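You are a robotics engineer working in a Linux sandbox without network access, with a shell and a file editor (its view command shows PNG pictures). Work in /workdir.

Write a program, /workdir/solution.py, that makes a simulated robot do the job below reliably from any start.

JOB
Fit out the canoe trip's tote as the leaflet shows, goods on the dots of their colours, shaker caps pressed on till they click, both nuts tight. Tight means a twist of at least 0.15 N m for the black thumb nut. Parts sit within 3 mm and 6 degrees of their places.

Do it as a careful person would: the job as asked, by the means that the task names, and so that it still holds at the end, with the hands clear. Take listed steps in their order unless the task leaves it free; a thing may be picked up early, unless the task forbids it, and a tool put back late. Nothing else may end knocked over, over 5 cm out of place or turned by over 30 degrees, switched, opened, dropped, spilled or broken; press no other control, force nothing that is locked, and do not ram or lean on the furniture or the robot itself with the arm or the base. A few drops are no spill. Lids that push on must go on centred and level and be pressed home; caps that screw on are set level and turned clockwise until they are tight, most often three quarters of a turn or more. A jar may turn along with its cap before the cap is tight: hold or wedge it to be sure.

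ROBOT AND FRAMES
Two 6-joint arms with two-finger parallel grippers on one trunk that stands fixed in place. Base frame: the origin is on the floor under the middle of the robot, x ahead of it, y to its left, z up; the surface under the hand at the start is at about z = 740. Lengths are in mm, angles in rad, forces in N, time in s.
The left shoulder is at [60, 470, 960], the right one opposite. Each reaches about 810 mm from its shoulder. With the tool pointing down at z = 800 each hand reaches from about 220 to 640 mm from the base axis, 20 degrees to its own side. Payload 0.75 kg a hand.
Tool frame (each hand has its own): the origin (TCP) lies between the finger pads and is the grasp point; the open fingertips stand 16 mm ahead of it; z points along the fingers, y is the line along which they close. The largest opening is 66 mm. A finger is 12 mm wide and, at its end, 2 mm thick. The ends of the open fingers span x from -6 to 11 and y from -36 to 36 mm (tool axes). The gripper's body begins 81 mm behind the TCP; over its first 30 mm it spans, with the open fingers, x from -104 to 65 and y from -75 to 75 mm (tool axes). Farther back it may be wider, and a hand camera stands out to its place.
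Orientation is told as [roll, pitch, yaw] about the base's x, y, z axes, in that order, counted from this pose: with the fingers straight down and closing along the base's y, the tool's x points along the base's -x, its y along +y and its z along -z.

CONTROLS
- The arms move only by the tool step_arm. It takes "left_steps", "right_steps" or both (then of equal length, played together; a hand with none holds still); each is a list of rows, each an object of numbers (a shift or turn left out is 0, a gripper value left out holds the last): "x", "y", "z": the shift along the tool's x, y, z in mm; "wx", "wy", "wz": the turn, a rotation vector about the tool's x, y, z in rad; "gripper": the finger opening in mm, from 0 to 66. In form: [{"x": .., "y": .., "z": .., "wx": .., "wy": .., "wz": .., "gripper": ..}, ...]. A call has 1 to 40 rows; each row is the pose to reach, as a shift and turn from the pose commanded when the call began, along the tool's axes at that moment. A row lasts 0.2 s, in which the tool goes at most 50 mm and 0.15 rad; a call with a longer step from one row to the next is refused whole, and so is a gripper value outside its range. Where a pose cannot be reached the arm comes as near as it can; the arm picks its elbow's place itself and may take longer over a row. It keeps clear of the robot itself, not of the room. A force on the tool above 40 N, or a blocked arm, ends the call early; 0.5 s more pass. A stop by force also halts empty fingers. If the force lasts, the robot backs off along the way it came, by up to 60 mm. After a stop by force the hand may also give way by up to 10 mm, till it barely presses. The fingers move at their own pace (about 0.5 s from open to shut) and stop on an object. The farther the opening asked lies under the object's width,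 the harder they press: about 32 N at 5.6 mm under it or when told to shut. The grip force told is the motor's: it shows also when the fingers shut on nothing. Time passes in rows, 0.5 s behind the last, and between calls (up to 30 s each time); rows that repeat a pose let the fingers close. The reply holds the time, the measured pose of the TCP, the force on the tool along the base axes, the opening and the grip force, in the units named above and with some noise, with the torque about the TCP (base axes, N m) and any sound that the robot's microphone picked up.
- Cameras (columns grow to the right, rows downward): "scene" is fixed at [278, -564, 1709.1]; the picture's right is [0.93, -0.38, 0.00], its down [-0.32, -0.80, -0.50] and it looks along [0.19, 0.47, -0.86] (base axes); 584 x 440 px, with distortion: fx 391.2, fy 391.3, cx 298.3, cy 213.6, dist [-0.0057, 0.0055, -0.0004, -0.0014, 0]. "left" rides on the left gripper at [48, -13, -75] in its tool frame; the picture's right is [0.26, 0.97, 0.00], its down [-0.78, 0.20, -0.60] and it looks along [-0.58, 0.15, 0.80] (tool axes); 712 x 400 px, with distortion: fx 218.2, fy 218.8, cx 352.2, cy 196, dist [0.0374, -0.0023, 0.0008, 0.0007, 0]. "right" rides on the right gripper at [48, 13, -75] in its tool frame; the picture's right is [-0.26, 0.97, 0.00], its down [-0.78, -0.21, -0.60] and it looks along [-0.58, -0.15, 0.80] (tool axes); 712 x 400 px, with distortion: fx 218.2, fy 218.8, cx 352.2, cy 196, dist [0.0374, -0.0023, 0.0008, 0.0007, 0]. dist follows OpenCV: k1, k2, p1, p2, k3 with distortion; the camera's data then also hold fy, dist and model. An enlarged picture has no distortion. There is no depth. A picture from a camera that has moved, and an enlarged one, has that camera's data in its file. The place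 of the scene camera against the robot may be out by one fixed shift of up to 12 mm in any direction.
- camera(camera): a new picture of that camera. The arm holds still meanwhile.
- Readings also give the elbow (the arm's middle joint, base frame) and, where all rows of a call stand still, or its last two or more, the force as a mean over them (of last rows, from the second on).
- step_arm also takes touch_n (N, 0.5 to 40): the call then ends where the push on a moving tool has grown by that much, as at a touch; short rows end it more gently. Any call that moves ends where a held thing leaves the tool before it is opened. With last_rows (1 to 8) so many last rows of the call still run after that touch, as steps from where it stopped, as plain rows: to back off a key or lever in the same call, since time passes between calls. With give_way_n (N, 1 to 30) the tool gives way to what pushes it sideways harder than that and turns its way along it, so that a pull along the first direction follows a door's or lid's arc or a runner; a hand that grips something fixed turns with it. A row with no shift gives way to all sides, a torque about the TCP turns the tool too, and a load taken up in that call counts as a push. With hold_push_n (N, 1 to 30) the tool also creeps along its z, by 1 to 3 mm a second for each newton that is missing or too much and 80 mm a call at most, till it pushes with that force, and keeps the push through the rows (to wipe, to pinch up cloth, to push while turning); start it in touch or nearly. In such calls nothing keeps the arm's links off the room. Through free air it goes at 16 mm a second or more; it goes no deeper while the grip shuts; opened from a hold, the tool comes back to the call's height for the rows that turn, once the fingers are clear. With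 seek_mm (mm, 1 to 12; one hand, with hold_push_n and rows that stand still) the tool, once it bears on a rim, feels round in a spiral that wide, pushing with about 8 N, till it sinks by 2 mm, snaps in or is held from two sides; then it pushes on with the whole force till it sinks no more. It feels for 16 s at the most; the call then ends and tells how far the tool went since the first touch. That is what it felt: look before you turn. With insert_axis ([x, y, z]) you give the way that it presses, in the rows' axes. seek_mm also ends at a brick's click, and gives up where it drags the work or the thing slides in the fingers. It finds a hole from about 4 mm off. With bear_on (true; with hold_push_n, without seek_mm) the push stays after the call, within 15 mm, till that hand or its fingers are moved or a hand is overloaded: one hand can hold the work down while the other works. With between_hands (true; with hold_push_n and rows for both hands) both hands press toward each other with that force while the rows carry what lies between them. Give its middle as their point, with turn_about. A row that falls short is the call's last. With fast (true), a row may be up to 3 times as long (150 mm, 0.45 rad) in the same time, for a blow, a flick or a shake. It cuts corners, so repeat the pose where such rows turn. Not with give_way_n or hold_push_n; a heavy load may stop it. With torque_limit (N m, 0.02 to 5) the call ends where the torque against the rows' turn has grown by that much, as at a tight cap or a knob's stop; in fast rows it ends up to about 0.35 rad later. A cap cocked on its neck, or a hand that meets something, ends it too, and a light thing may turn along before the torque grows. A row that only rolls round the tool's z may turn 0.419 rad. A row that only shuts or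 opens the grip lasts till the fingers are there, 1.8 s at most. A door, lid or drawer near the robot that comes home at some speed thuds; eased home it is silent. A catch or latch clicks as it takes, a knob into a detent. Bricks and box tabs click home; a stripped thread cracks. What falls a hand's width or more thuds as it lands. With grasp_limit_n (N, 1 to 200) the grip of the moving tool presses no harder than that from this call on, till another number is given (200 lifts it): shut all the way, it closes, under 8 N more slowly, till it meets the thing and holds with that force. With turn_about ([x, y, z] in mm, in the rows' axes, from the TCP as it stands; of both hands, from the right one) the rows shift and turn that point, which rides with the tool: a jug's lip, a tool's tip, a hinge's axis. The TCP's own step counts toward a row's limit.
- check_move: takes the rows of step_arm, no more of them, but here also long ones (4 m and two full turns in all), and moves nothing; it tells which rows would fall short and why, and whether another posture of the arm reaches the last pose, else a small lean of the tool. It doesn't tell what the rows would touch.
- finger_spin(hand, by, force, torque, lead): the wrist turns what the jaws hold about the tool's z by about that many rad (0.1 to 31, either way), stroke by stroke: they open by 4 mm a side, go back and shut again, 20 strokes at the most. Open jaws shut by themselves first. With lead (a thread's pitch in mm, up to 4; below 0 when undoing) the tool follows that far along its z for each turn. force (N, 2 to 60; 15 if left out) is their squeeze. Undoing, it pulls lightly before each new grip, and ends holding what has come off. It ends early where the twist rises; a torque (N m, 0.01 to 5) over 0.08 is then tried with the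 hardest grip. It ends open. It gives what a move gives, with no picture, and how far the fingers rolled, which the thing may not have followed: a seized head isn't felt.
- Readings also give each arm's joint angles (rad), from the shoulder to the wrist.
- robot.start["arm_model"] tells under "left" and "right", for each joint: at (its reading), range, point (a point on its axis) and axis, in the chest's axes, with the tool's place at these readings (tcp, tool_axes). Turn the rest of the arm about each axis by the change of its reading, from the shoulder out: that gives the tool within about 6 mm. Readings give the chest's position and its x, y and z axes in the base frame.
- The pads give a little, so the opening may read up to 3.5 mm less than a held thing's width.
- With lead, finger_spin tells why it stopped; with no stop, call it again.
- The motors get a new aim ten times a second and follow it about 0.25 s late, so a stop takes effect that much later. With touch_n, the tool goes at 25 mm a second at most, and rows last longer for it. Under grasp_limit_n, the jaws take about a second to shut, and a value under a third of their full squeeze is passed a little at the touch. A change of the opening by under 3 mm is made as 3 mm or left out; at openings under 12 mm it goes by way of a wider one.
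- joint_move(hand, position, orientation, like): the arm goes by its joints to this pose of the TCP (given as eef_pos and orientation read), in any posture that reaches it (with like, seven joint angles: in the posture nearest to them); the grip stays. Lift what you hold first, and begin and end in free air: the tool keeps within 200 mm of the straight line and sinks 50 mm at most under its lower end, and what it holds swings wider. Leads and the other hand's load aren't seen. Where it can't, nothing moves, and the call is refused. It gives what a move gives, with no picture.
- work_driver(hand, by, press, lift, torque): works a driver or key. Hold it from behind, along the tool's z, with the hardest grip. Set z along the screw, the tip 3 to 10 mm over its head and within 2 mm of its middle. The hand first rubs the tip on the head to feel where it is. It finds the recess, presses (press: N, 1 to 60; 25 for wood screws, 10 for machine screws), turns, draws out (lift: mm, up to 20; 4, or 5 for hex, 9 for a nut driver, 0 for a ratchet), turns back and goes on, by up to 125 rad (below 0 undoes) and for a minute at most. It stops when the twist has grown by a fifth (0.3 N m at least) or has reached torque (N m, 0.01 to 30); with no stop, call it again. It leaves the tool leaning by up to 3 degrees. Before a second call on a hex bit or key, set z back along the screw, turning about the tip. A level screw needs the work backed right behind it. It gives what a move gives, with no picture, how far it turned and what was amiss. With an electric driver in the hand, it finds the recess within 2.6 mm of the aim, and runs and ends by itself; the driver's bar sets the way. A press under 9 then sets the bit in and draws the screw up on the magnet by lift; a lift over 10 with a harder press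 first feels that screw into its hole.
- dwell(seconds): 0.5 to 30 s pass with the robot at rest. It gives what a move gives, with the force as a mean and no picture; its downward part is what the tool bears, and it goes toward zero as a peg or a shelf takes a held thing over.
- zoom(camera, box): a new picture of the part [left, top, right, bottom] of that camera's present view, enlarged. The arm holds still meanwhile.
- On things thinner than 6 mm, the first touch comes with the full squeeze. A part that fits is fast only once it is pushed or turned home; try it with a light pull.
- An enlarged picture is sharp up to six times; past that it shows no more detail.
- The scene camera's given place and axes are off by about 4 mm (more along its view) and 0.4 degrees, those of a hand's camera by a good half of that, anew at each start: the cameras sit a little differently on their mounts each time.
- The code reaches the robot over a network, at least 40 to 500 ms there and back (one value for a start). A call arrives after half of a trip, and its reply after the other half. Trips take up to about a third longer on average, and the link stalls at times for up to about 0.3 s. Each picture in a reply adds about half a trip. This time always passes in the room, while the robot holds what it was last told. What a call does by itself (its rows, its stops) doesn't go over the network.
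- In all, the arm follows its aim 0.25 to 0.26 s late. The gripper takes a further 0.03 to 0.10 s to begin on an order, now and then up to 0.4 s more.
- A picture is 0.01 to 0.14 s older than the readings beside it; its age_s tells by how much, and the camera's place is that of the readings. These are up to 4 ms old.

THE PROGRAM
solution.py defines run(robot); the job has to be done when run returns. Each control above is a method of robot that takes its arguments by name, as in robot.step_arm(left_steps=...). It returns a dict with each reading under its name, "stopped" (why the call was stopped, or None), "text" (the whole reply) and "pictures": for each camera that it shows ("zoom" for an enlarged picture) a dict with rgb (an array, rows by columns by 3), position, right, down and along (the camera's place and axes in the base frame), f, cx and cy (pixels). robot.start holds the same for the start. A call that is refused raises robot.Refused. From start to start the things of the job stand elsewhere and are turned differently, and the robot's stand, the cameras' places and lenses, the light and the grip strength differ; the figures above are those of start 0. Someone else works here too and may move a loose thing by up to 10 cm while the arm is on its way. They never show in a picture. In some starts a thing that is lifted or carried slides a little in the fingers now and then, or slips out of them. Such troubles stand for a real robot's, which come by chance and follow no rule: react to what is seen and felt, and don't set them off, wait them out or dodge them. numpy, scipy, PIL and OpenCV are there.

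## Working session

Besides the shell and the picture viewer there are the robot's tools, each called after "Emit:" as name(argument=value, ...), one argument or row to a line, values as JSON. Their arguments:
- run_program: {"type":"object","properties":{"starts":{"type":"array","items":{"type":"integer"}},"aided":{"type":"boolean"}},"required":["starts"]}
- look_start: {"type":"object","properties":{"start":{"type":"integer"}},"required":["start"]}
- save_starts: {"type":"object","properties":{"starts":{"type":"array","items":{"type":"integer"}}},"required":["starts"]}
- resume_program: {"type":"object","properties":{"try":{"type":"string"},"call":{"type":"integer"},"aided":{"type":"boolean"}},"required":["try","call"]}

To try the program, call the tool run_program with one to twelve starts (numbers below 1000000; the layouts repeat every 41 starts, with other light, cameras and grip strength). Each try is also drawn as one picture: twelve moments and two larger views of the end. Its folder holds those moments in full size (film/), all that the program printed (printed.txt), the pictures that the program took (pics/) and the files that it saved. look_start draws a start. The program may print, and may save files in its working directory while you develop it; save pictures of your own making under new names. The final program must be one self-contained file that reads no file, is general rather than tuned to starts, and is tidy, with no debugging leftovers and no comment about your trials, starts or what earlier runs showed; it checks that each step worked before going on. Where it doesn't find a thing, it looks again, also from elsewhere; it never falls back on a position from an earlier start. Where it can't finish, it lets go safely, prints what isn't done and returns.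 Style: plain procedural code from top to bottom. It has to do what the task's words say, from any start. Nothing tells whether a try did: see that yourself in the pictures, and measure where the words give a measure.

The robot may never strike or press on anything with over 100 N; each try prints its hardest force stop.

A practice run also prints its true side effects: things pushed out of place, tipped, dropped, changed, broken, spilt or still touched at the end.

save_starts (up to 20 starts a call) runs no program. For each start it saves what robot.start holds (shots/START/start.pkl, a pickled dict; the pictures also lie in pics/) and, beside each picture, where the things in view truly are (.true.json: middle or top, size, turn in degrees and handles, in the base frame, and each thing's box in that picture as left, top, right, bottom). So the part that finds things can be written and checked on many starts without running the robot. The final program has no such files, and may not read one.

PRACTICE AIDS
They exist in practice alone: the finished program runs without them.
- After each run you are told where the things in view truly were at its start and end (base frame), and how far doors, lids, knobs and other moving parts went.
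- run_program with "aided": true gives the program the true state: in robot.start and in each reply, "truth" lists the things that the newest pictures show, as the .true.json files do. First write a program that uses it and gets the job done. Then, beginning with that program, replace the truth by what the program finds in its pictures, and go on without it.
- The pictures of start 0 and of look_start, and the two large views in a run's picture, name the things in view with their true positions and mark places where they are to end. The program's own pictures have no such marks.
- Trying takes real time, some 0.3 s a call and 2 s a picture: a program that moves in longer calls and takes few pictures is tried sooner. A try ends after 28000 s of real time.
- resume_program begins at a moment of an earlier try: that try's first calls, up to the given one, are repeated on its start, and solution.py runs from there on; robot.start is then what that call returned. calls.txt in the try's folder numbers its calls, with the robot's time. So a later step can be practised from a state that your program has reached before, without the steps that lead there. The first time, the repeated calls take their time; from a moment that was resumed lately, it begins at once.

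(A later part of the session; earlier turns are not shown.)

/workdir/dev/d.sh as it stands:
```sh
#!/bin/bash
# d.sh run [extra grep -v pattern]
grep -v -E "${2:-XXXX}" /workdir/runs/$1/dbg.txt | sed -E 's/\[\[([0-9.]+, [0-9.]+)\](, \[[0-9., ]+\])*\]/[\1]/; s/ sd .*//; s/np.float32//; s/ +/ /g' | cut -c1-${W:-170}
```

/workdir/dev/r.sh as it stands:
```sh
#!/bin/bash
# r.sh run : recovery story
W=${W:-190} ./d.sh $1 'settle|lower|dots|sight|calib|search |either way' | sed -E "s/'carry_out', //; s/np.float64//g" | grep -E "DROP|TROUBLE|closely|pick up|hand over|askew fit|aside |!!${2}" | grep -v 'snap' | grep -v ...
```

Emit:
run_program(
  starts=[171,172,173,174,175,176,177,178,179,180],
)

```text
start 171: the program ran to its end; ended at 3307 s after 1406 calls; force stops 0; side effects: none; picture: runs/057_start171/film.png
truly, at the start (base frame, mm): plywood tote middle [410.0, 78.0, 828.0], turned -86.0 degrees; long divider middle [420.0, 270.0, 778.0], turned 0.0 degrees; short divider middle [420.0, 310.0, 778.0], turned 0.0 degrees; short divider middle [420.0, 350.0, 778.0], turned 0.0 degrees; short divider middle [420.0, 390.0, 778.0], turned 0.0 degrees; salt shaker middle [398.0, -249.0, 782.0], turned 165.0 degrees; pepper shaker middle [550.0, 130.0, 782.0], turned 48.0 degrees; cinnamon shaker middle [565.0, 38.0, 782.0], turned -6.0 degrees; chili shaker middle [533.0, -426.0, 782.0], turned 178.0 degrees; oil flask middle [366.0, -176.0, 797.0], turned -10.0 degrees; syrup flask middle [544.0, -131.0, 797.0], turned -156.0 degrees; soap flask middle [551.0, -275.0, 797.0], turned -62.0 degrees; match tin middle [562.0, -47.0, 787.0], turned 65.0 degrees; carrying bar middle [271.0, 53.0, 748.0], turned -87.0 degrees; shaker cap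 middle [279.0, -198.0, 747.0], turned -109.0 degrees; shaker cap middle [329.0, -424.0, 747.0], turned -160.0 degrees
truly, at the end (base frame, mm): plywood tote middle [410.0, 78.0, 828.0], turned -86.0 degrees; long divider middle [410.0, 78.0, 779.0], turned 94.0 degrees; short divider middle [414.0, 12.0, 779.0], turned 4.0 degrees; short divider middle [410.0, 77.0, 779.0], turned 4.0 degrees; short divider middle [406.0, 143.0, 779.0], turned 4.0 degrees; salt shaker middle [370.0, 174.0, 791.0], turned -140.0 degrees; pepper shaker middle [375.0, 107.0, 791.0], turned 32.0 degrees; cinnamon shaker middle [380.0, 42.0, 791.0], turned -162.0 degrees; chili shaker middle [382.0, -23.0, 791.0], turned -167.0 degrees; oil flask middle [437.0, 178.0, 806.0], turned 124.0 degrees; syrup flask middle [442.0, 112.0, 806.0], turned -132.0 degrees; soap flask middle [445.0, 48.0, 806.0], turned -27.0 degrees; match tin middle [449.0, -19.0, 796.0], turned 148.0 degrees; carrying bar middle [409.0, 77.0, 898.0], turned -86.0 degrees; shaker cap middle [375.0, 107.0, 831.0], turned -15.0 degrees; shaker cap middle [382.0, -23.0, 831.0], turned -95.0 degrees
Mishap: harness drop.
Mishap: harness drop.
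Mishap: harness drop.
Mishap: harness drop.
Mishap: harness drop.

start 172: the program ran to its end; ended at 2069 s after 1036 calls; force stops 0; side effects: none; picture: runs/057_start172/film.png
truly, at the start (base frame, mm): plywood tote middle [457.0, 26.0, 828.0], turned -92.0 degrees; long divider middle [470.0, 220.0, 778.0], turned 0.0 degrees; short divider middle [470.0, 260.0, 778.0], turned 0.0 degrees; short divider middle [470.0, 300.0, 778.0], turned 0.0 degrees; short divider middle [470.0, 340.0, 778.0], turned 0.0 degrees; salt shaker middle [426.0, -207.0, 782.0], turned -80.0 degrees; pepper shaker middle [550.0, -229.0, 782.0], turned 67.0 degrees; cinnamon shaker middle [573.0, -386.0, 782.0], turned -35.0 degrees; chili shaker middle [588.0, -29.0, 782.0], turned 128.0 degrees; oil flask middle [409.0, -473.0, 797.0], turned -11.0 degrees; syrup flask middle [585.0, -510.0, 797.0], turned 144.0 degrees; soap flask middle [650.0, -167.0, 797.0], turned -51.0 degrees; match tin middle [685.0, -312.0, 787.0], turned -93.0 degrees; carrying bar middle [329.0, -21.0, 748.0], turned -89.0 degrees; shaker cap middle [339.0, -225.0, 747.0], turned -98.0 degrees; shaker cap middle [350.0, -328.0, 747.0], turned -79.0 degrees
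truly, at the end (base frame, mm): plywood tote middle [389.0, 28.0, 828.0], turned -103.0 degrees; long divider middle [388.0, 28.0, 779.0], turned -103.0 degrees; short divider middle [374.0, -37.0, 779.0], turned 167.0 degrees; short divider middle [389.0, 28.0, 779.0], turned -13.0 degrees; short divider middle [403.0, 92.0, 779.0], turned -13.0 degrees; salt shaker middle [377.0, 130.0, 791.0], turned -52.0 degrees; pepper shaker middle [364.0, 68.0, 791.0], turned 94.0 degrees; cinnamon shaker middle [349.0, 3.0, 791.0], turned 3.0 degrees; chili shaker middle [334.0, -61.0, 791.0], turned 106.0 degrees; oil flask middle [443.0, 116.0, 806.0], turned 97.0 degrees; syrup flask middle [429.0, 54.0, 806.0], turned -158.0 degrees; soap flask middle [413.0, -12.0, 806.0], turned -44.0 degrees; match tin middle [399.0, -77.0, 796.0], turned 175.0 degrees; carrying bar middle [388.0, 28.0, 898.0], turned -103.0 degrees; shaker cap middle [364.0, 68.0, 831.0], turned -80.0 degrees; shaker cap middle [349.0, 3.0, 831.0], turned -51.0 degrees
Mishap: harness drop.

start 173: the program ran to its end; ended at 2655 s after 1189 calls; force stops 0; side effects: none; picture: runs/057_start173/film.png
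truly, at the start (base frame, mm): plywood tote middle [482.0, -27.0, 828.0], turned 82.0 degrees; long divider middle [470.0, 170.0, 778.0], turned 0.0 degrees; short divider middle [470.0, 210.0, 778.0], turned 0.0 degrees; short divider middle [470.0, 250.0, 778.0], turned 0.0 degrees; short divider middle [470.0, 290.0, 778.0], turned 0.0 degrees; salt shaker middle [635.0, -212.0, 782.0], turned -39.0 degrees; pepper shaker middle [548.0, -239.0, 782.0], turned -81.0 degrees; cinnamon shaker middle [475.0, -258.0, 782.0], turned -96.0 degrees; chili shaker middle [315.0, -432.0, 782.0], turned -90.0 degrees; oil flask middle [728.0, -378.0, 797.0], turned -118.0 degrees; syrup flask middle [677.0, -493.0, 797.0], turned 5.0 degrees; soap flask middle [371.0, -542.0, 797.0], turned 138.0 degrees; match tin middle [601.0, -402.0, 787.0], turned -73.0 degrees; carrying bar middle [332.0, -52.0, 748.0], turned -88.0 degrees; shaker cap middle [396.0, -281.0, 747.0], turned -63.0 degrees; shaker cap middle [506.0, -354.0, 747.0], turned 148.0 degrees
truly, at the end (base frame, mm): plywood tote middle [351.0, -30.0, 828.0], turned 90.0 degrees; long divider middle [351.0, -30.0, 779.0], turned 90.0 degrees; short divider middle [351.0, -97.0, 779.0], turned 0.0 degrees; short divider middle [352.0, -31.0, 779.0], turned 0.0 degrees; short divider middle [352.0, 36.0, 779.0], turned 0.0 degrees; salt shaker middle [384.0, -130.0, 791.0], turned -159.0 degrees; pepper shaker middle [384.0, -64.0, 791.0], turned -21.0 degrees; cinnamon shaker middle [384.0, 3.0, 791.0], turned -36.0 degrees; chili shaker middle [385.0, 68.0, 791.0], turned -30.0 degrees; oil flask middle [317.0, -129.0, 806.0], turned -101.0 degrees; syrup flask middle [318.0, -63.0, 806.0], turned 69.0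 degrees; soap flask middle [319.0, 3.0, 806.0], turned -153.0 degrees; match tin middle [319.0, 68.0, 796.0], turned -13.0 degrees; carrying bar middle [352.0, -30.0, 898.0], turned -90.0 degrees; shaker cap middle [384.0, -64.0, 831.0], turned -93.0 degrees; shaker cap middle [384.0, 3.0, 831.0], turned 142.0 degrees
Mishap: harness drop.
Mishap: harness drop.
Mishap: harness drop.

start 174: the program ran to its end; ended at 5775 s after 2586 calls; force stops 0; side effects: none; picture: runs/057_start174/film.png
truly, at the start (base frame, mm): plywood tote middle [407.0, 44.0, 828.0], turned 93.0 degrees; long divider middle [420.0, 270.0, 778.0], turned 0.0 degrees; short divider middle [420.0, 310.0, 778.0], turned 0.0 degrees; short divider middle [420.0, 350.0, 778.0], turned 0.0 degrees; short divider middle [420.0, 390.0, 778.0], turned 0.0 degrees; salt shaker middle [468.0, -201.0, 782.0], turned -69.0 degrees; pepper shaker middle [547.0, 131.0, 782.0], turned -178.0 degrees; cinnamon shaker middle [332.0, -448.0, 782.0], turned 145.0 degrees; chili shaker middle [255.0, -427.0, 782.0], turned 101.0 degrees; oil flask middle [267.0, -327.0, 797.0], turned -137.0 degrees; syrup flask middle [556.0, -126.0, 797.0], turned -16.0 degrees; soap flask middle [546.0, -438.0, 797.0], turned 75.0 degrees; match tin middle [478.0, -360.0, 787.0], turned 129.0 degrees; carrying bar middle [269.0, 37.0, 748.0], turned -89.0 degrees; shaker cap middle [357.0, -162.0, 747.0], turned -109.0 degrees; shaker cap middle [265.0, -202.0, 747.0], turned -174.0 degrees
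truly, at the end (base frame, mm): plywood tote middle [323.0, 73.0, 828.0], turned 90.0 degrees; long divider middle [323.0, 73.0, 779.0], turned -90.0 degrees; short divider middle [323.0, 7.0, 779.0], turned 0.0 degrees; short divider middle [323.0, 73.0, 779.0], turned 0.0 degrees; short divider middle [323.0, 139.0, 779.0], turned -179.0 degrees; salt shaker middle [357.0, -26.0, 791.0], turned -49.0 degrees; pepper shaker middle [356.0, 40.0, 791.0], turned 163.0 degrees; cinnamon shaker middle [355.0, 106.0, 791.0], turned 148.0 degrees; oil flask middle [290.0, -26.0, 806.0], turned -97.0 degrees; syrup flask middle [289.0, 40.0, 806.0], turned 15.0 degrees; soap flask middle [291.0, 106.0, 806.0], turned 145.0 degrees; match tin middle [290.0, 171.0, 796.0], turned -131.0 degrees; carrying bar middle [323.0, 74.0, 898.0], turned -90.0 degrees; shaker cap middle [356.0, 40.0, 831.0], turned -100.0 degrees; shaker cap middle [355.0, 106.0, 831.0], turned 169.0 degrees; shaker cap middle [355.0, 172.0, 831.0], turned 160.0 degrees
Mishap: harness drop.
Mishap: the bar isn't in the fingers.
Mishap: harness drop.
Mishap: harness drop.
Mishap: harness drop.
Mishap: harness drop.
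Mishap: harness drop.
Mishap: the nut doesn't get tight.
Mishap: the nut doesn't get tight.
Mishap: the nut doesn't get tight.
Mishap: the nut doesn't get tight.
Mishap: the nut doesn't get tight.
Mishap: the nut doesn't get tight.
Stopped: a step keeps failing. Not done: tightening the right nut, tightening the left nut.

start 175: the program ran to its end; ended at 2146 s after 1144 calls; force stops 0; side effects: none; picture: runs/057_start175/film.png
truly, at the start (base frame, mm): plywood tote middle [428.0, 26.0, 828.0], turned -86.0 degrees; long divider middle [420.0, 220.0, 778.0], turned 0.0 degrees; short divider middle [420.0, 260.0, 778.0], turned 0.0 degrees; short divider middle [420.0, 300.0, 778.0], turned 0.0 degrees; short divider middle [420.0, 340.0, 778.0], turned 0.0 degrees; salt shaker middle [347.0, -289.0, 782.0], turned 38.0 degrees; pepper shaker middle [615.0, -249.0, 782.0], turned -7.0 degrees; cinnamon shaker middle [354.0, -525.0, 782.0], turned 12.0 degrees; chili shaker middle [449.0, -406.0, 782.0], turned 99.0 degrees; oil flask middle [460.0, -487.0, 797.0], turned 124.0 degrees; syrup flask middle [538.0, -222.0, 797.0], turned -89.0 degrees; soap flask middle [535.0, -290.0, 797.0], turned 92.0 degrees; match tin middle [576.0, -92.0, 787.0], turned -164.0 degrees; carrying bar middle [250.0, 17.0, 748.0], turned -90.0 degrees; shaker cap middle [431.0, -322.0, 747.0], turned -116.0 degrees; shaker cap middle [448.0, -229.0, 747.0], turned 174.0 degrees
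truly, at the end (base frame, mm): plywood tote middle [402.0, 13.0, 828.0], turned -113.0 degrees; long divider middle [402.0, 13.0, 779.0], turned -113.0 degrees; short divider middle [376.0, -48.0, 779.0], turned -23.0 degrees; short divider middle [402.0, 13.0, 779.0], turned -23.0 degrees; short divider middle [428.0, 73.0, 779.0], turned -23.0 degrees; salt shaker middle [411.0, 117.0, 791.0], turned 115.0 degrees; pepper shaker middle [385.0, 56.0, 791.0], turned 20.0 degrees; cinnamon shaker middle [358.0, -5.0, 791.0], turned 68.0 degrees; chili shaker middle [333.0, -66.0, 791.0], turned 82.0 degrees; oil flask middle [470.0, 91.0, 806.0], turned 112.0 degrees; syrup flask middle [446.0, 31.0, 806.0], turned -83.0 degrees; soap flask middle [419.0, -31.0, 806.0], turned -156.0 degrees; match tin middle [394.0, -91.0, 796.0], turned 91.0 degrees; carrying bar middle [402.0, 13.0, 898.0], turned -113.0 degrees; shaker cap middle [411.0, 117.0, 831.0], turned -20.0 degrees; shaker cap middle [385.0, 56.0, 831.0], turned -160.0 degrees
Mishap: harness drop.
Mishap: the cap doesn't snap onto the chili shaker.

start 176: the program ran to its end; ended at 2713 s after 1481 calls; force stops 0; side effects: none; picture: runs/057_start176/film.png
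truly, at the start (base frame, mm): plywood tote middle [469.0, 69.0, 828.0], turned -87.0 degrees; long divider middle [470.0, 270.0, 778.0], turned 0.0 degrees; short divider middle [470.0, 310.0, 778.0], turned 0.0 degrees; short divider middle [470.0, 350.0, 778.0], turned 0.0 degrees; short divider middle [470.0, 390.0, 778.0], turned 0.0 degrees; salt shaker middle [698.0, -292.0, 782.0], turned 139.0 degrees; pepper shaker middle [502.0, -137.0, 782.0], turned -18.0 degrees; cinnamon shaker middle [527.0, -345.0, 782.0], turned 1.0 degrees; chili shaker middle [430.0, -216.0, 782.0], turned -42.0 degrees; oil flask middle [640.0, -405.0, 797.0], turned -147.0 degrees; syrup flask middle [621.0, -90.0, 797.0], turned 72.0 degrees; soap flask middle [612.0, -181.0, 797.0], turned 87.0 degrees; match tin middle [602.0, 30.0, 787.0], turned -30.0 degrees; carrying bar middle [334.0, 13.0, 748.0], turned -85.0 degrees; shaker cap middle [353.0, -206.0, 747.0], turned -79.0 degrees; shaker cap middle [424.0, -332.0, 747.0], turned -65.0 degrees
truly, at the end (base frame, mm): plywood tote middle [373.0, 48.0, 828.0], turned -89.0 degrees; long divider middle [373.0, 48.0, 779.0], turned -89.0 degrees; short divider middle [374.0, -18.0, 779.0], turned 1.0 degrees; short divider middle [373.0, 48.0, 779.0], turned 1.0 degrees; short divider middle [372.0, 114.0, 779.0], turned 1.0 degrees; salt shaker middle [339.0, 146.0, 791.0], turned -175.0 degrees; pepper shaker middle [339.0, 79.0, 791.0], turned 3.0 degrees; cinnamon shaker middle [339.0, 16.0, 791.0], turned 41.0 degrees; chili shaker middle [342.0, -51.0, 791.0], turned -61.0 degrees; oil flask middle [405.0, 147.0, 806.0], turned 34.0 degrees; syrup flask middle [405.0, 83.0, 806.0], turned 112.0 degrees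; soap flask middle [406.0, 15.0, 806.0], turned -150.0 degrees; match tin middle [407.0, -50.0, 796.0], turned -39.0 degrees; carrying bar middle [372.0, 48.0, 898.0], turned -90.0 degrees; shaker cap middle [339.0, 79.0, 831.0], turned -65.0 degrees; shaker cap middle [339.0, 146.0, 831.0], turned 36.0 degrees
Mishap: the bar isn't where it was.
Mishap: harness drop.
Mishap: harness drop.
Mishap: harness drop.
Mishap: not to be found: nut.
Mishap: not to be found: nut.
Mishap: not to be found: nut.
Mishap: not to be found: nut.
Mishap: not to be found: nut.
Stopped: a step keeps failing. Not done: starting the right nut, starting the left nut, tightening the right nut, tightening the left nut.

start 177: the program ran to its end; ended at 2830 s after 1453 calls; force stops 1, the hardest at 42 N; side effects: none; picture: runs/057_start177/film.png
truly, at the start (base frame, mm): plywood tote middle [514.0, 54.0, 828.0], turned 86.0 degrees; long divider middle [420.0, 270.0, 778.0], turned 0.0 degrees; short divider middle [420.0, 310.0, 778.0], turned 0.0 degrees; short divider middle [420.0, 350.0, 778.0], turned 0.0 degrees; short divider middle [420.0, 390.0, 778.0], turned 0.0 degrees; salt shaker middle [353.0, -35.0, 782.0], turned -69.0 degrees; pepper shaker middle [692.0, -351.0, 782.0], turned -3.0 degrees; cinnamon shaker middle [396.0, -484.0, 782.0], turned -24.0 degrees; chili shaker middle [346.0, 104.0, 782.0], turned -86.0 degrees; oil flask middle [316.0, -308.0, 797.0], turned -25.0 degrees; syrup flask middle [599.0, -185.0, 797.0], turned -92.0 degrees; soap flask middle [531.0, -263.0, 797.0], turned -82.0 degrees; match tin middle [428.0, -259.0, 787.0], turned -25.0 degrees; carrying bar middle [259.0, 85.0, 748.0], turned -93.0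 degrees; shaker cap middle [511.0, -160.0, 747.0], turned 127.0 degrees; shaker cap middle [426.0, -164.0, 747.0], turned -36.0 degrees
truly, at the end (base frame, mm): plywood tote middle [402.0, 67.0, 828.0], turned 66.0 degrees; long divider middle [402.0, 68.0, 779.0], turned -114.0 degrees; short divider middle [375.0, 7.0, 779.0], turned -24.0 degrees; short divider middle [402.0, 67.0, 779.0], turned 156.0 degrees; short divider middle [429.0, 128.0, 779.0], turned -24.0 degrees; salt shaker middle [391.0, -37.0, 791.0], turned -14.0 degrees; pepper shaker middle [418.0, 25.0, 791.0], turned 72.0 degrees; cinnamon shaker middle [445.0, 84.0, 791.0], turned 21.0 degrees; chili shaker middle [472.0, 144.0, 791.0], turned -79.0 degrees; oil flask middle [331.0, -9.0, 806.0], turned 1.0 degrees; syrup flask middle [358.0, 51.0, 806.0], turned -56.0 degrees; soap flask middle [386.0, 113.0, 806.0], turned -47.0 degrees; match tin middle [412.0, 172.0, 796.0], turned 110.0 degrees; carrying bar middle [402.0, 67.0, 898.0], turned -114.0 degrees; shaker cap middle [445.0, 84.0, 831.0], turned 106.0 degrees; shaker cap middle [418.0, 25.0, 831.0], turned -21.0 degrees
Mishap: harness drop.
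Mishap: the left hand met something.
Mishap: harness drop.
Mishap: harness drop.
Mishap: the cap isn't where it was.

start 178: the program ran to its end; ended at 1936 s after 1068 calls; force stops 0; side effects: tb cap0 on the floor; picture: runs/057_start178/film.png
truly, at the start (base frame, mm): plywood tote middle [506.0, 55.0, 828.0], turned -90.0 degrees; long divider middle [520.0, 270.0, 778.0], turned 0.0 degrees; short divider middle [520.0, 310.0, 778.0], turned 0.0 degrees; short divider middle [520.0, 350.0, 778.0], turned 0.0 degrees; short divider middle [520.0, 390.0, 778.0], turned 0.0 degrees; salt shaker middle [799.0, -288.0, 782.0], turned 66.0 degrees; pepper shaker middle [599.0, -338.0, 782.0], turned 174.0 degrees; cinnamon shaker middle [507.0, -155.0, 782.0], turned -173.0 degrees; chili shaker middle [373.0, -371.0, 782.0], turned 103.0 degrees; oil flask middle [554.0, -433.0, 797.0], turned -92.0 degrees; syrup flask middle [520.0, -269.0, 797.0], turned -10.0 degrees; soap flask middle [600.0, -236.0, 797.0], turned -52.0 degrees; match tin middle [632.0, -104.0, 787.0], turned 36.0 degrees; carrying bar middle [363.0, 37.0, 748.0], turned -88.0 degrees; shaker cap middle [402.0, -234.0, 747.0], turned 111.0 degrees; shaker cap middle [465.0, -444.0, 747.0], turned 61.0 degrees
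truly, at the end (base frame, mm): plywood tote middle [404.0, 86.0, 828.0], turned -91.0 degrees; long divider middle [404.0, 86.0, 779.0], turned -91.0 degrees; short divider middle [403.0, 20.0, 779.0], turned -1.0 degrees; short divider middle [404.0, 86.0, 779.0], turned -1.0 degrees; short divider middle [404.0, 152.0, 779.0], turned -1.0 degrees; salt shaker middle [371.0, 185.0, 791.0], turned -170.0 degrees; pepper shaker middle [371.0, 119.0, 791.0], turned -169.0 degrees; cinnamon shaker middle [371.0, 55.0, 791.0], turned -152.0 degrees; chili shaker middle [370.0, -12.0, 791.0], turned 94.0 degrees; syrup flask middle [438.0, 120.0, 806.0], turned 31.0 degrees; soap flask middle [436.0, 54.0, 806.0], turned -22.0 degrees; match tin middle [435.0, -13.0, 796.0], turned 135.0 degrees; carrying bar middle [506.0, 452.0, 748.0], turned 0.0 degrees; shaker cap middle [508.0, -531.0, 7.0], turned -87.0 degrees; shaker cap middle [465.0, -444.0, 747.0], turned 61.0 degrees; shaker cap middle [744.0, -398.0, 747.0], turned -158.0 degrees
Mishap: harness drop.
Mishap: harness drop.
Mishap: the pepper shaker isn't where it was.
Mishap: harness drop.
Mishap: harness drop.
Mishap: the cap isn't where it seemed to be.
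Mishap: no hand can reach the cap.
Mishap: no hand can reach the cap.
Mishap: the cap isn't where it seemed to be.
Mishap: no hand can reach the cap.
Stopped: a step keeps failing. Not done: the pepper shaker's cap, the cinnamon shaker's cap, the salt shaker's cap, the chili shaker's cap, the check of the goods, the bar, starting the right nut, starting the left nut, tightening the right nut, tightening the left nut.

start 179: the program ran to its end; ended at 1922 s after 1102 calls; force stops 0; side effects: none; picture: runs/057_start179/film.png
truly, at the start (base frame, mm): plywood tote middle [401.0, 50.0, 828.0], turned -91.0 degrees; long divider middle [420.0, 270.0, 778.0], turned 0.0 degrees; short divider middle [420.0, 310.0, 778.0], turned 0.0 degrees; short divider middle [420.0, 350.0, 778.0], turned 0.0 degrees; short divider middle [420.0, 390.0, 778.0], turned 0.0 degrees; salt shaker middle [383.0, -222.0, 782.0], turned -180.0 degrees; pepper shaker middle [555.0, -1.0, 782.0], turned 124.0 degrees; cinnamon shaker middle [636.0, -448.0, 782.0], turned -158.0 degrees; chili shaker middle [357.0, -298.0, 782.0], turned -142.0 degrees; oil flask middle [619.0, -254.0, 797.0], turned 154.0 degrees; syrup flask middle [628.0, -132.0, 797.0], turned -61.0 degrees; soap flask middle [542.0, -363.0, 797.0], turned -85.0 degrees; match tin middle [544.0, -287.0, 787.0], turned -98.0 degrees; carrying bar middle [280.0, 84.0, 748.0], turned -93.0 degrees; shaker cap middle [443.0, -478.0, 747.0], turned 133.0 degrees; shaker cap middle [524.0, -192.0, 747.0], turned -156.0 degrees
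truly, at the end (base frame, mm): plywood tote middle [401.0, 50.0, 828.0], turned -91.0 degrees; long divider middle [401.0, 49.0, 779.0], turned 89.0 degrees; short divider middle [400.0, -16.0, 779.0], turned -1.0 degrees; short divider middle [401.0, 49.0, 779.0], turned -1.0 degrees; short divider middle [403.0, 115.0, 779.0], turned -1.0 degrees; salt shaker middle [369.0, 148.0, 791.0], turned 179.0 degrees; pepper shaker middle [369.0, 82.0, 791.0], turned 113.0 degrees; cinnamon shaker middle [367.0, 17.0, 791.0], turned -102.0 degrees; chili shaker middle [368.0, -48.0, 791.0], turned -163.0 degrees; oil flask middle [436.0, 147.0, 806.0], turned -97.0 degrees; syrup flask middle [435.0, 83.0, 806.0], turned -33.0 degrees; soap flask middle [434.0, 16.0, 806.0], turned -56.0 degrees; match tin middle [433.0, -50.0, 796.0], turned -49.0 degrees; carrying bar middle [309.0, 99.0, 748.0], turned -91.0 degrees; shaker cap middle [369.0, 148.0, 831.0], turned -99.0 degrees; shaker cap middle [369.0, 82.0, 831.0], turned -127.0 degrees
Mishap: harness drop.
Mishap: no grip on the long divider suits its place.
Mishap: the cinnamon shaker isn't where it was.
Mishap: harness drop.
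Mishap: no hand can reach the bar.
Mishap: no hand can reach the bar.
Mishap: no hand can reach the bar.
Mishap: no hand can reach the bar.
Mishap: no hand can reach the bar.
Stopped: a step keeps failing. Not done: the bar, starting the right nut, starting the left nut, tightening the right nut, tightening the left nut.

start 180: the program ran to its end; ended at 4925 s after 2554 calls; force stops 0; side effects: none; picture: runs/057_start180/film.png
truly, at the start (base frame, mm): plywood tote middle [496.0, 66.0, 828.0], turned 91.0 degrees; long divider middle [420.0, 270.0, 778.0], turned 0.0 degrees; short divider middle [420.0, 310.0, 778.0], turned 0.0 degrees; short divider middle [420.0, 350.0, 778.0], turned 0.0 degrees; short divider middle [420.0, 390.0, 778.0], turned 0.0 degrees; salt shaker middle [383.0, -248.0, 782.0], turned -172.0 degrees; pepper shaker middle [629.0, -428.0, 782.0], turned -26.0 degrees; cinnamon shaker middle [706.0, -302.0, 782.0], turned -104.0 degrees; chili shaker middle [544.0, -161.0, 782.0], turned -99.0 degrees; oil flask middle [408.0, -334.0, 797.0], turned -77.0 degrees; syrup flask middle [541.0, -245.0, 797.0], turned -129.0 degrees; soap flask middle [522.0, -334.0, 797.0], turned -94.0 degrees; match tin middle [695.0, -226.0, 787.0], turned -10.0 degrees; carrying bar middle [313.0, 16.0, 748.0], turned 92.0 degrees; shaker cap middle [282.0, -251.0, 747.0], turned -110.0 degrees; shaker cap middle [276.0, -341.0, 747.0], turned -133.0 degrees
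truly, at the end (base frame, mm): plywood tote middle [321.0, 78.0, 828.0], turned 90.0 degrees; long divider middle [321.0, 78.0, 779.0], turned -90.0 degrees; short divider middle [321.0, 12.0, 779.0], turned 0.0 degrees; short divider middle [321.0, 78.0, 779.0], turned 0.0 degrees; short divider middle [321.0, 143.0, 779.0], turned 0.0 degrees; salt shaker middle [355.0, -21.0, 791.0], turned -149.0 degrees; pepper shaker middle [353.0, 44.0, 791.0], turned 30.0 degrees; cinnamon shaker middle [355.0, 111.0, 791.0], turned -33.0 degrees; oil flask middle [289.0, -20.0, 806.0], turned -27.0 degrees; syrup flask middle [289.0, 44.0, 806.0], turned -89.0 degrees; soap flask middle [288.0, 110.0, 806.0], turned -44.0 degrees; match tin middle [288.0, 177.0, 796.0], turned 50.0 degrees; carrying bar middle [321.0, 77.0, 898.0], turned 90.0 degrees; shaker cap middle [353.0, 44.0, 831.0], turned -101.0 degrees; shaker cap middle [355.0, 111.0, 831.0], turned -32.0 degrees; shaker cap middle [355.0, -21.0, 831.0], turned 116.0 degrees
Mishap: the bar isn't where it was.
Mishap: harness drop.
Mishap: the right hand was stopped on its way up.
Mishap: harness drop.
Mishap: harness drop.
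Mishap: harness drop.
Mishap: the nut doesn't get tight.
Mishap: the nut doesn't get tight.
Mishap: the nut doesn't get tight.
Mishap: the nut doesn't get tight.
Mishap: the nut doesn't get tight.
Mishap: the nut doesn't get tight.
Stopped: a step keeps failing. Not done: tightening the left nut.
```

```bash
cd /workdir/dev; for s in 174 180 176; do echo "== $s"; W=150 ./d.sh 057_start$s 'settle|lower|dots|sight|calib|search |either way' | grep -E 'DROP nut|closely nut|askew nut|started|pick up nut' | head -9; done; W=150 ./d.sh 057_start174 | grep -E 'nut height|twists' | head -6;  echo == 179; N=30 ./r.sh 057_start179 | cut -c1-150 | grep -v 'askew fit' | head -16
```

```text
== 174
[1119 2470s] DROP nut [343.31, 168.82, 941.69, 0.2, 0.67, -64.16]
[1168 2550s] closely nut 0.6399999856948853 113 [481.34, 171.26, 737.36, -0.17, 1.21, -64.16]
[1168 2550s] closely nut 0.7599999904632568 82 [481.83, 170.81, 752.31, -152.32, 95.47, 2.48]
[1207 2643s] started 4.17 7.18
[1221 2674s] started 1.21 1.89
[1237 2711s] DROP nut [328.79, 326.83, 925.62, 1.08, 0.19, 66.27]
[1288 2796s] closely nut 0.75 155 [329.02, 326.16, 739.14, -1.08, -0.4, 66.27]
[1288 2796s] closely nut 0.699999988079071 119 [329.03, 326.05, 754.34, 150.59, 98.3, -0.27]
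[1310 2849s] started 1.18 5.31
== 180
[1069 2034s] started 1.0 5.52
[1083 2062s] DROP nut [401.98, 292.44, 929.54, -0.32, -0.94, 60.14]
[1134 2129s] closely nut 0.7400000095367432 115 [428.51, 138.48, 737.81, 0.82, 0.37, 60.14]
[1134 2129s] closely nut 0.8100000023841858 78 [429.32, 137.87, 751.48, -154.92, -89.7, 0.65]
[1169 2202s] started 1.26 1.61
== 176
[846 1586s] DROP nut [400.69, 52.01, 934.12, 0.91, 0.76, -81.35]
[893 1643s] askew nut [(0.35, [813.0, 527.0, 757.0], 136), (0.32, [507.0, 483.0, 747.0], 4), (0.32, [507.0, 483.0, 747.0], 4)]
[935 1720s] askew nut [(0.42, [814.0, 526.0, 757.0], 138), (0.37, [809.0, 531.0, 758.0], 135), (0.32, [804.0, 523.0, 751.0], 37)]
[977 1798s] askew nut [(0.41, [814.0, 535.0, 758.0], 139), (0.39, [805.0, 524.0, 749.0], 29), (0.35, [803.0, 525.0, 751.0], 37)]
[1019 1876s] askew nut [(0.36, [812.0, 531.0, 761.0], 139), (0.35, [507.0, 482.0, 748.0], 3), (0.35, [507.0, 482.0, 748.0], 3)]
[1061 1948s] askew nut [(0.37, [811.0, 529.0, 758.0], 139), (0.36, [506.0, 482.0, 749.0], 1), (0.35, [506.0, 482.0, 748.0], 1)]
[1103 2025s] askew nut [(0.37, [816.0, 536.0, 757.0], 138), (0.35, [803.0, 526.0, 751.0], 39), (0.35, [506.0, 482.0, 749.0], 1)]
[1145 2104s] askew nut [(0.35, [798.0, 527.0, 753.0], 31), (0.32, [392.0, 206.0, 767.0], 120), (0.3, [507.0, 482.0, 748.0], 3)]
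[1187 2180s] askew nut [(0.41, [816.0, 526.0, 761.0], 141), (0.4, [801.0, 528.0, 751.0], 36), (0.37, [809.0, 534.0, 759.0], 133)]
[1318 2867s] nut height 0.76 [-0.43, 0.94, -1.62]
[1329 2897s] nut height 0.76 [-0.2, 0.82, -2.34]
[1342 2929s] nut height 0.75 [-0.11, 0.63, -2.19]
[1354 2957s] nut height 0.73 [-0.13, 0.6, -2.32]
[1365 2982s] nut height 0.7 [-0.12, 0.53, -1.89]
[1377 3011s] nut height 0.68 [-0.07, 0.49, -2.14]
== 179
[94 145s] aside bar left 0.25 [27.54, 0.0, 19.29, -0.0, -174.0, -0.0] [261.39, 148.4, 740.0, -0.0, -0.0, -90.51]
[119 226s] DROP long divider [428.57, 263.36, 824.15, 0.73, 0.07, 179.33]
[121 228s] TROUBLE harness drop ['put_long_divider', 'slot_in', 'travel', 'follow']
[170 322s] closely long divider 0.8999999761581421 478 [427.0, 264.88, 748.8, -0.48, 0.13, -0.57]
[170 322s] closely long divider 0.7599999904632568 453 [427.04, 265.46, 808.9, 179.49, -0.85, -0.13]
[170 322s] pick up long divider left [22.54, 0.0, 51.79, -0.0, -174.0, -0.0] 5.0 [449.66, 265.09, 800.53, -0.9, -173.86, 0.68]
[179 335s] hand over left long divider [24.03, 0.21, 52.84, 0.02, -174.2, -0.22] [-52.43, 0.0, 49.81, 0.0, 132.0, 0.0] [0.59, 0.44, 1.26, 0.43, 1.04, 
[193 362s] hand over right long divider [-52.02, -0.1, 51.41, 0.12, 131.71, 0.07] [34.5, 0.0, 52.0, 0.0, 180.0, 0.0] [1.01, 0.63, 0.89, -0.35, 1.09, -
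[207 383s] hand over left long divider [35.97, -0.07, 49.73, -0.03, -179.61, 0.11] [-54.44, 0.0, 47.58, 164.44, -0.0, 73.21] [0.96, 0.65, 0.9, -0.21, 
[222 411s] TROUBLE no grip on the long divider suits its place ['put_long_divider', 'slot_in', 'fetch', 'bring_round']
[223 411s] hand over right long divider [-53.61, 0.01, 47.81, 163.72, 0.15, 74.08] [35.54, 0.0, 51.79, -0.0, -174.0, -0.0] [0.66, 0.22, 1.42, 0.19, 0.
[597 1089s] TROUBLE the cinnamon shaker isn't where it was ['put_good', 'fetch', 'take', 'grasp', 'look_before_grasp', 'fit_standing']
[882 1622s] DROP bar [315.19, 94.54, 918.03, -0.01, 0.37, -91.2]
[884 1625s] TROUBLE harness drop ['put_bar', 'slot_in', 'travel', 'follow']
[932 1692s] closely bar 0.6600000262260437 499 [313.97, 96.98, 741.38, -1.18, -0.91, -91.68]
[932 1692s] TROUBLE no hand can reach the bar ['put_bar', 'slot_in', 'fetch', 'make_way']
```

```bash
cd /workdir/dev; ls; wc -l src/*.py; cat build.sh
```

```text
build.sh
cal1.py
cal2.py
d.sh
dry.py
dry2.py
dry3.py
e1.py
e2.py
e3.py
e4.py
e5.py
e6.py
e7.py
e8.py
ed.py
final_1227a.py
final_1227a2.py
flaskviews.pkl
geo.py
kfit.py
kin.py
lay.py
lg.py
lib0.py
lint.py
meas1.py
meas2.py
mont.py
mv0.py
mv1.py
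o1.txt
o2.txt
p1.py
p10.py
p11.py
p12.py
p2.py
p3.py
p4.py
p5.py
p6.py
p7.py
p8.py
p9.py
plt.py
pnp.py
q1.py
q2.py
q20.py
q21.py
q22.py
q23.py
q24.py
q25.py
q26.py
q27.py
q28.py
q29.py
q3.py
q30.py
q31.py
q32.py
q33.py
q34.py
q35.py
q36.py
q37.py
q38.py
q39.py
q4.py
q40.py
q41.py
q42.py
q43.py
q44.py
q45.py
q46.py
q47.py
q48.py
q49.py
q5.py
q50.py
q51.py
q52.py
q53.py
q54.py
q55.py
q6.py
q7.py
q8.py
q9.py
r.sh
src
src_0226a
src_1226b
src_1226c
src_1226d
src_1226e
src_1227a
src_1227a2
src_1227b
src_1227c
sv1.py
sv2.py
sv3.py
t1.py
t2.py
t3.py
t4.py
t5.py
t6.py
t7.py
t8.py
u1.py
u2.py
u3.py
u30.py
u31.py
u32.py
u4.py
u40.py
u41.py
u5.py
u50.py
u51.py
u52.py
u53.py
u6.py
u60.py
u61.py
u62.py
ulib.py
wrap.py
   203 src/01_base.py
   188 src/02_motion.py
   267 src/03_shapes.py
   171 src/04_travel.py
   233 src/05_vision.py
   184 src/06_calib.py
   382 src/07_survey.py
   256 src/08_plan.py
   330 src/09_handle.py
   288 src/10_arrange.py
   288 src/11_steps.py
  2790 total
#!/bin/bash
# build.sh [test.py]  -> debug build with the given run();   build.sh final -> stripped
cd /workdir/dev
if [ "$1" = final ]; then cat src/*.py | grep -v '#DBG$' > ../solution.py
else cat src/*.py $1 > ../solution.py; fi
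python3 -m py_compile ../solution.py && wc -l ../solution.py
```

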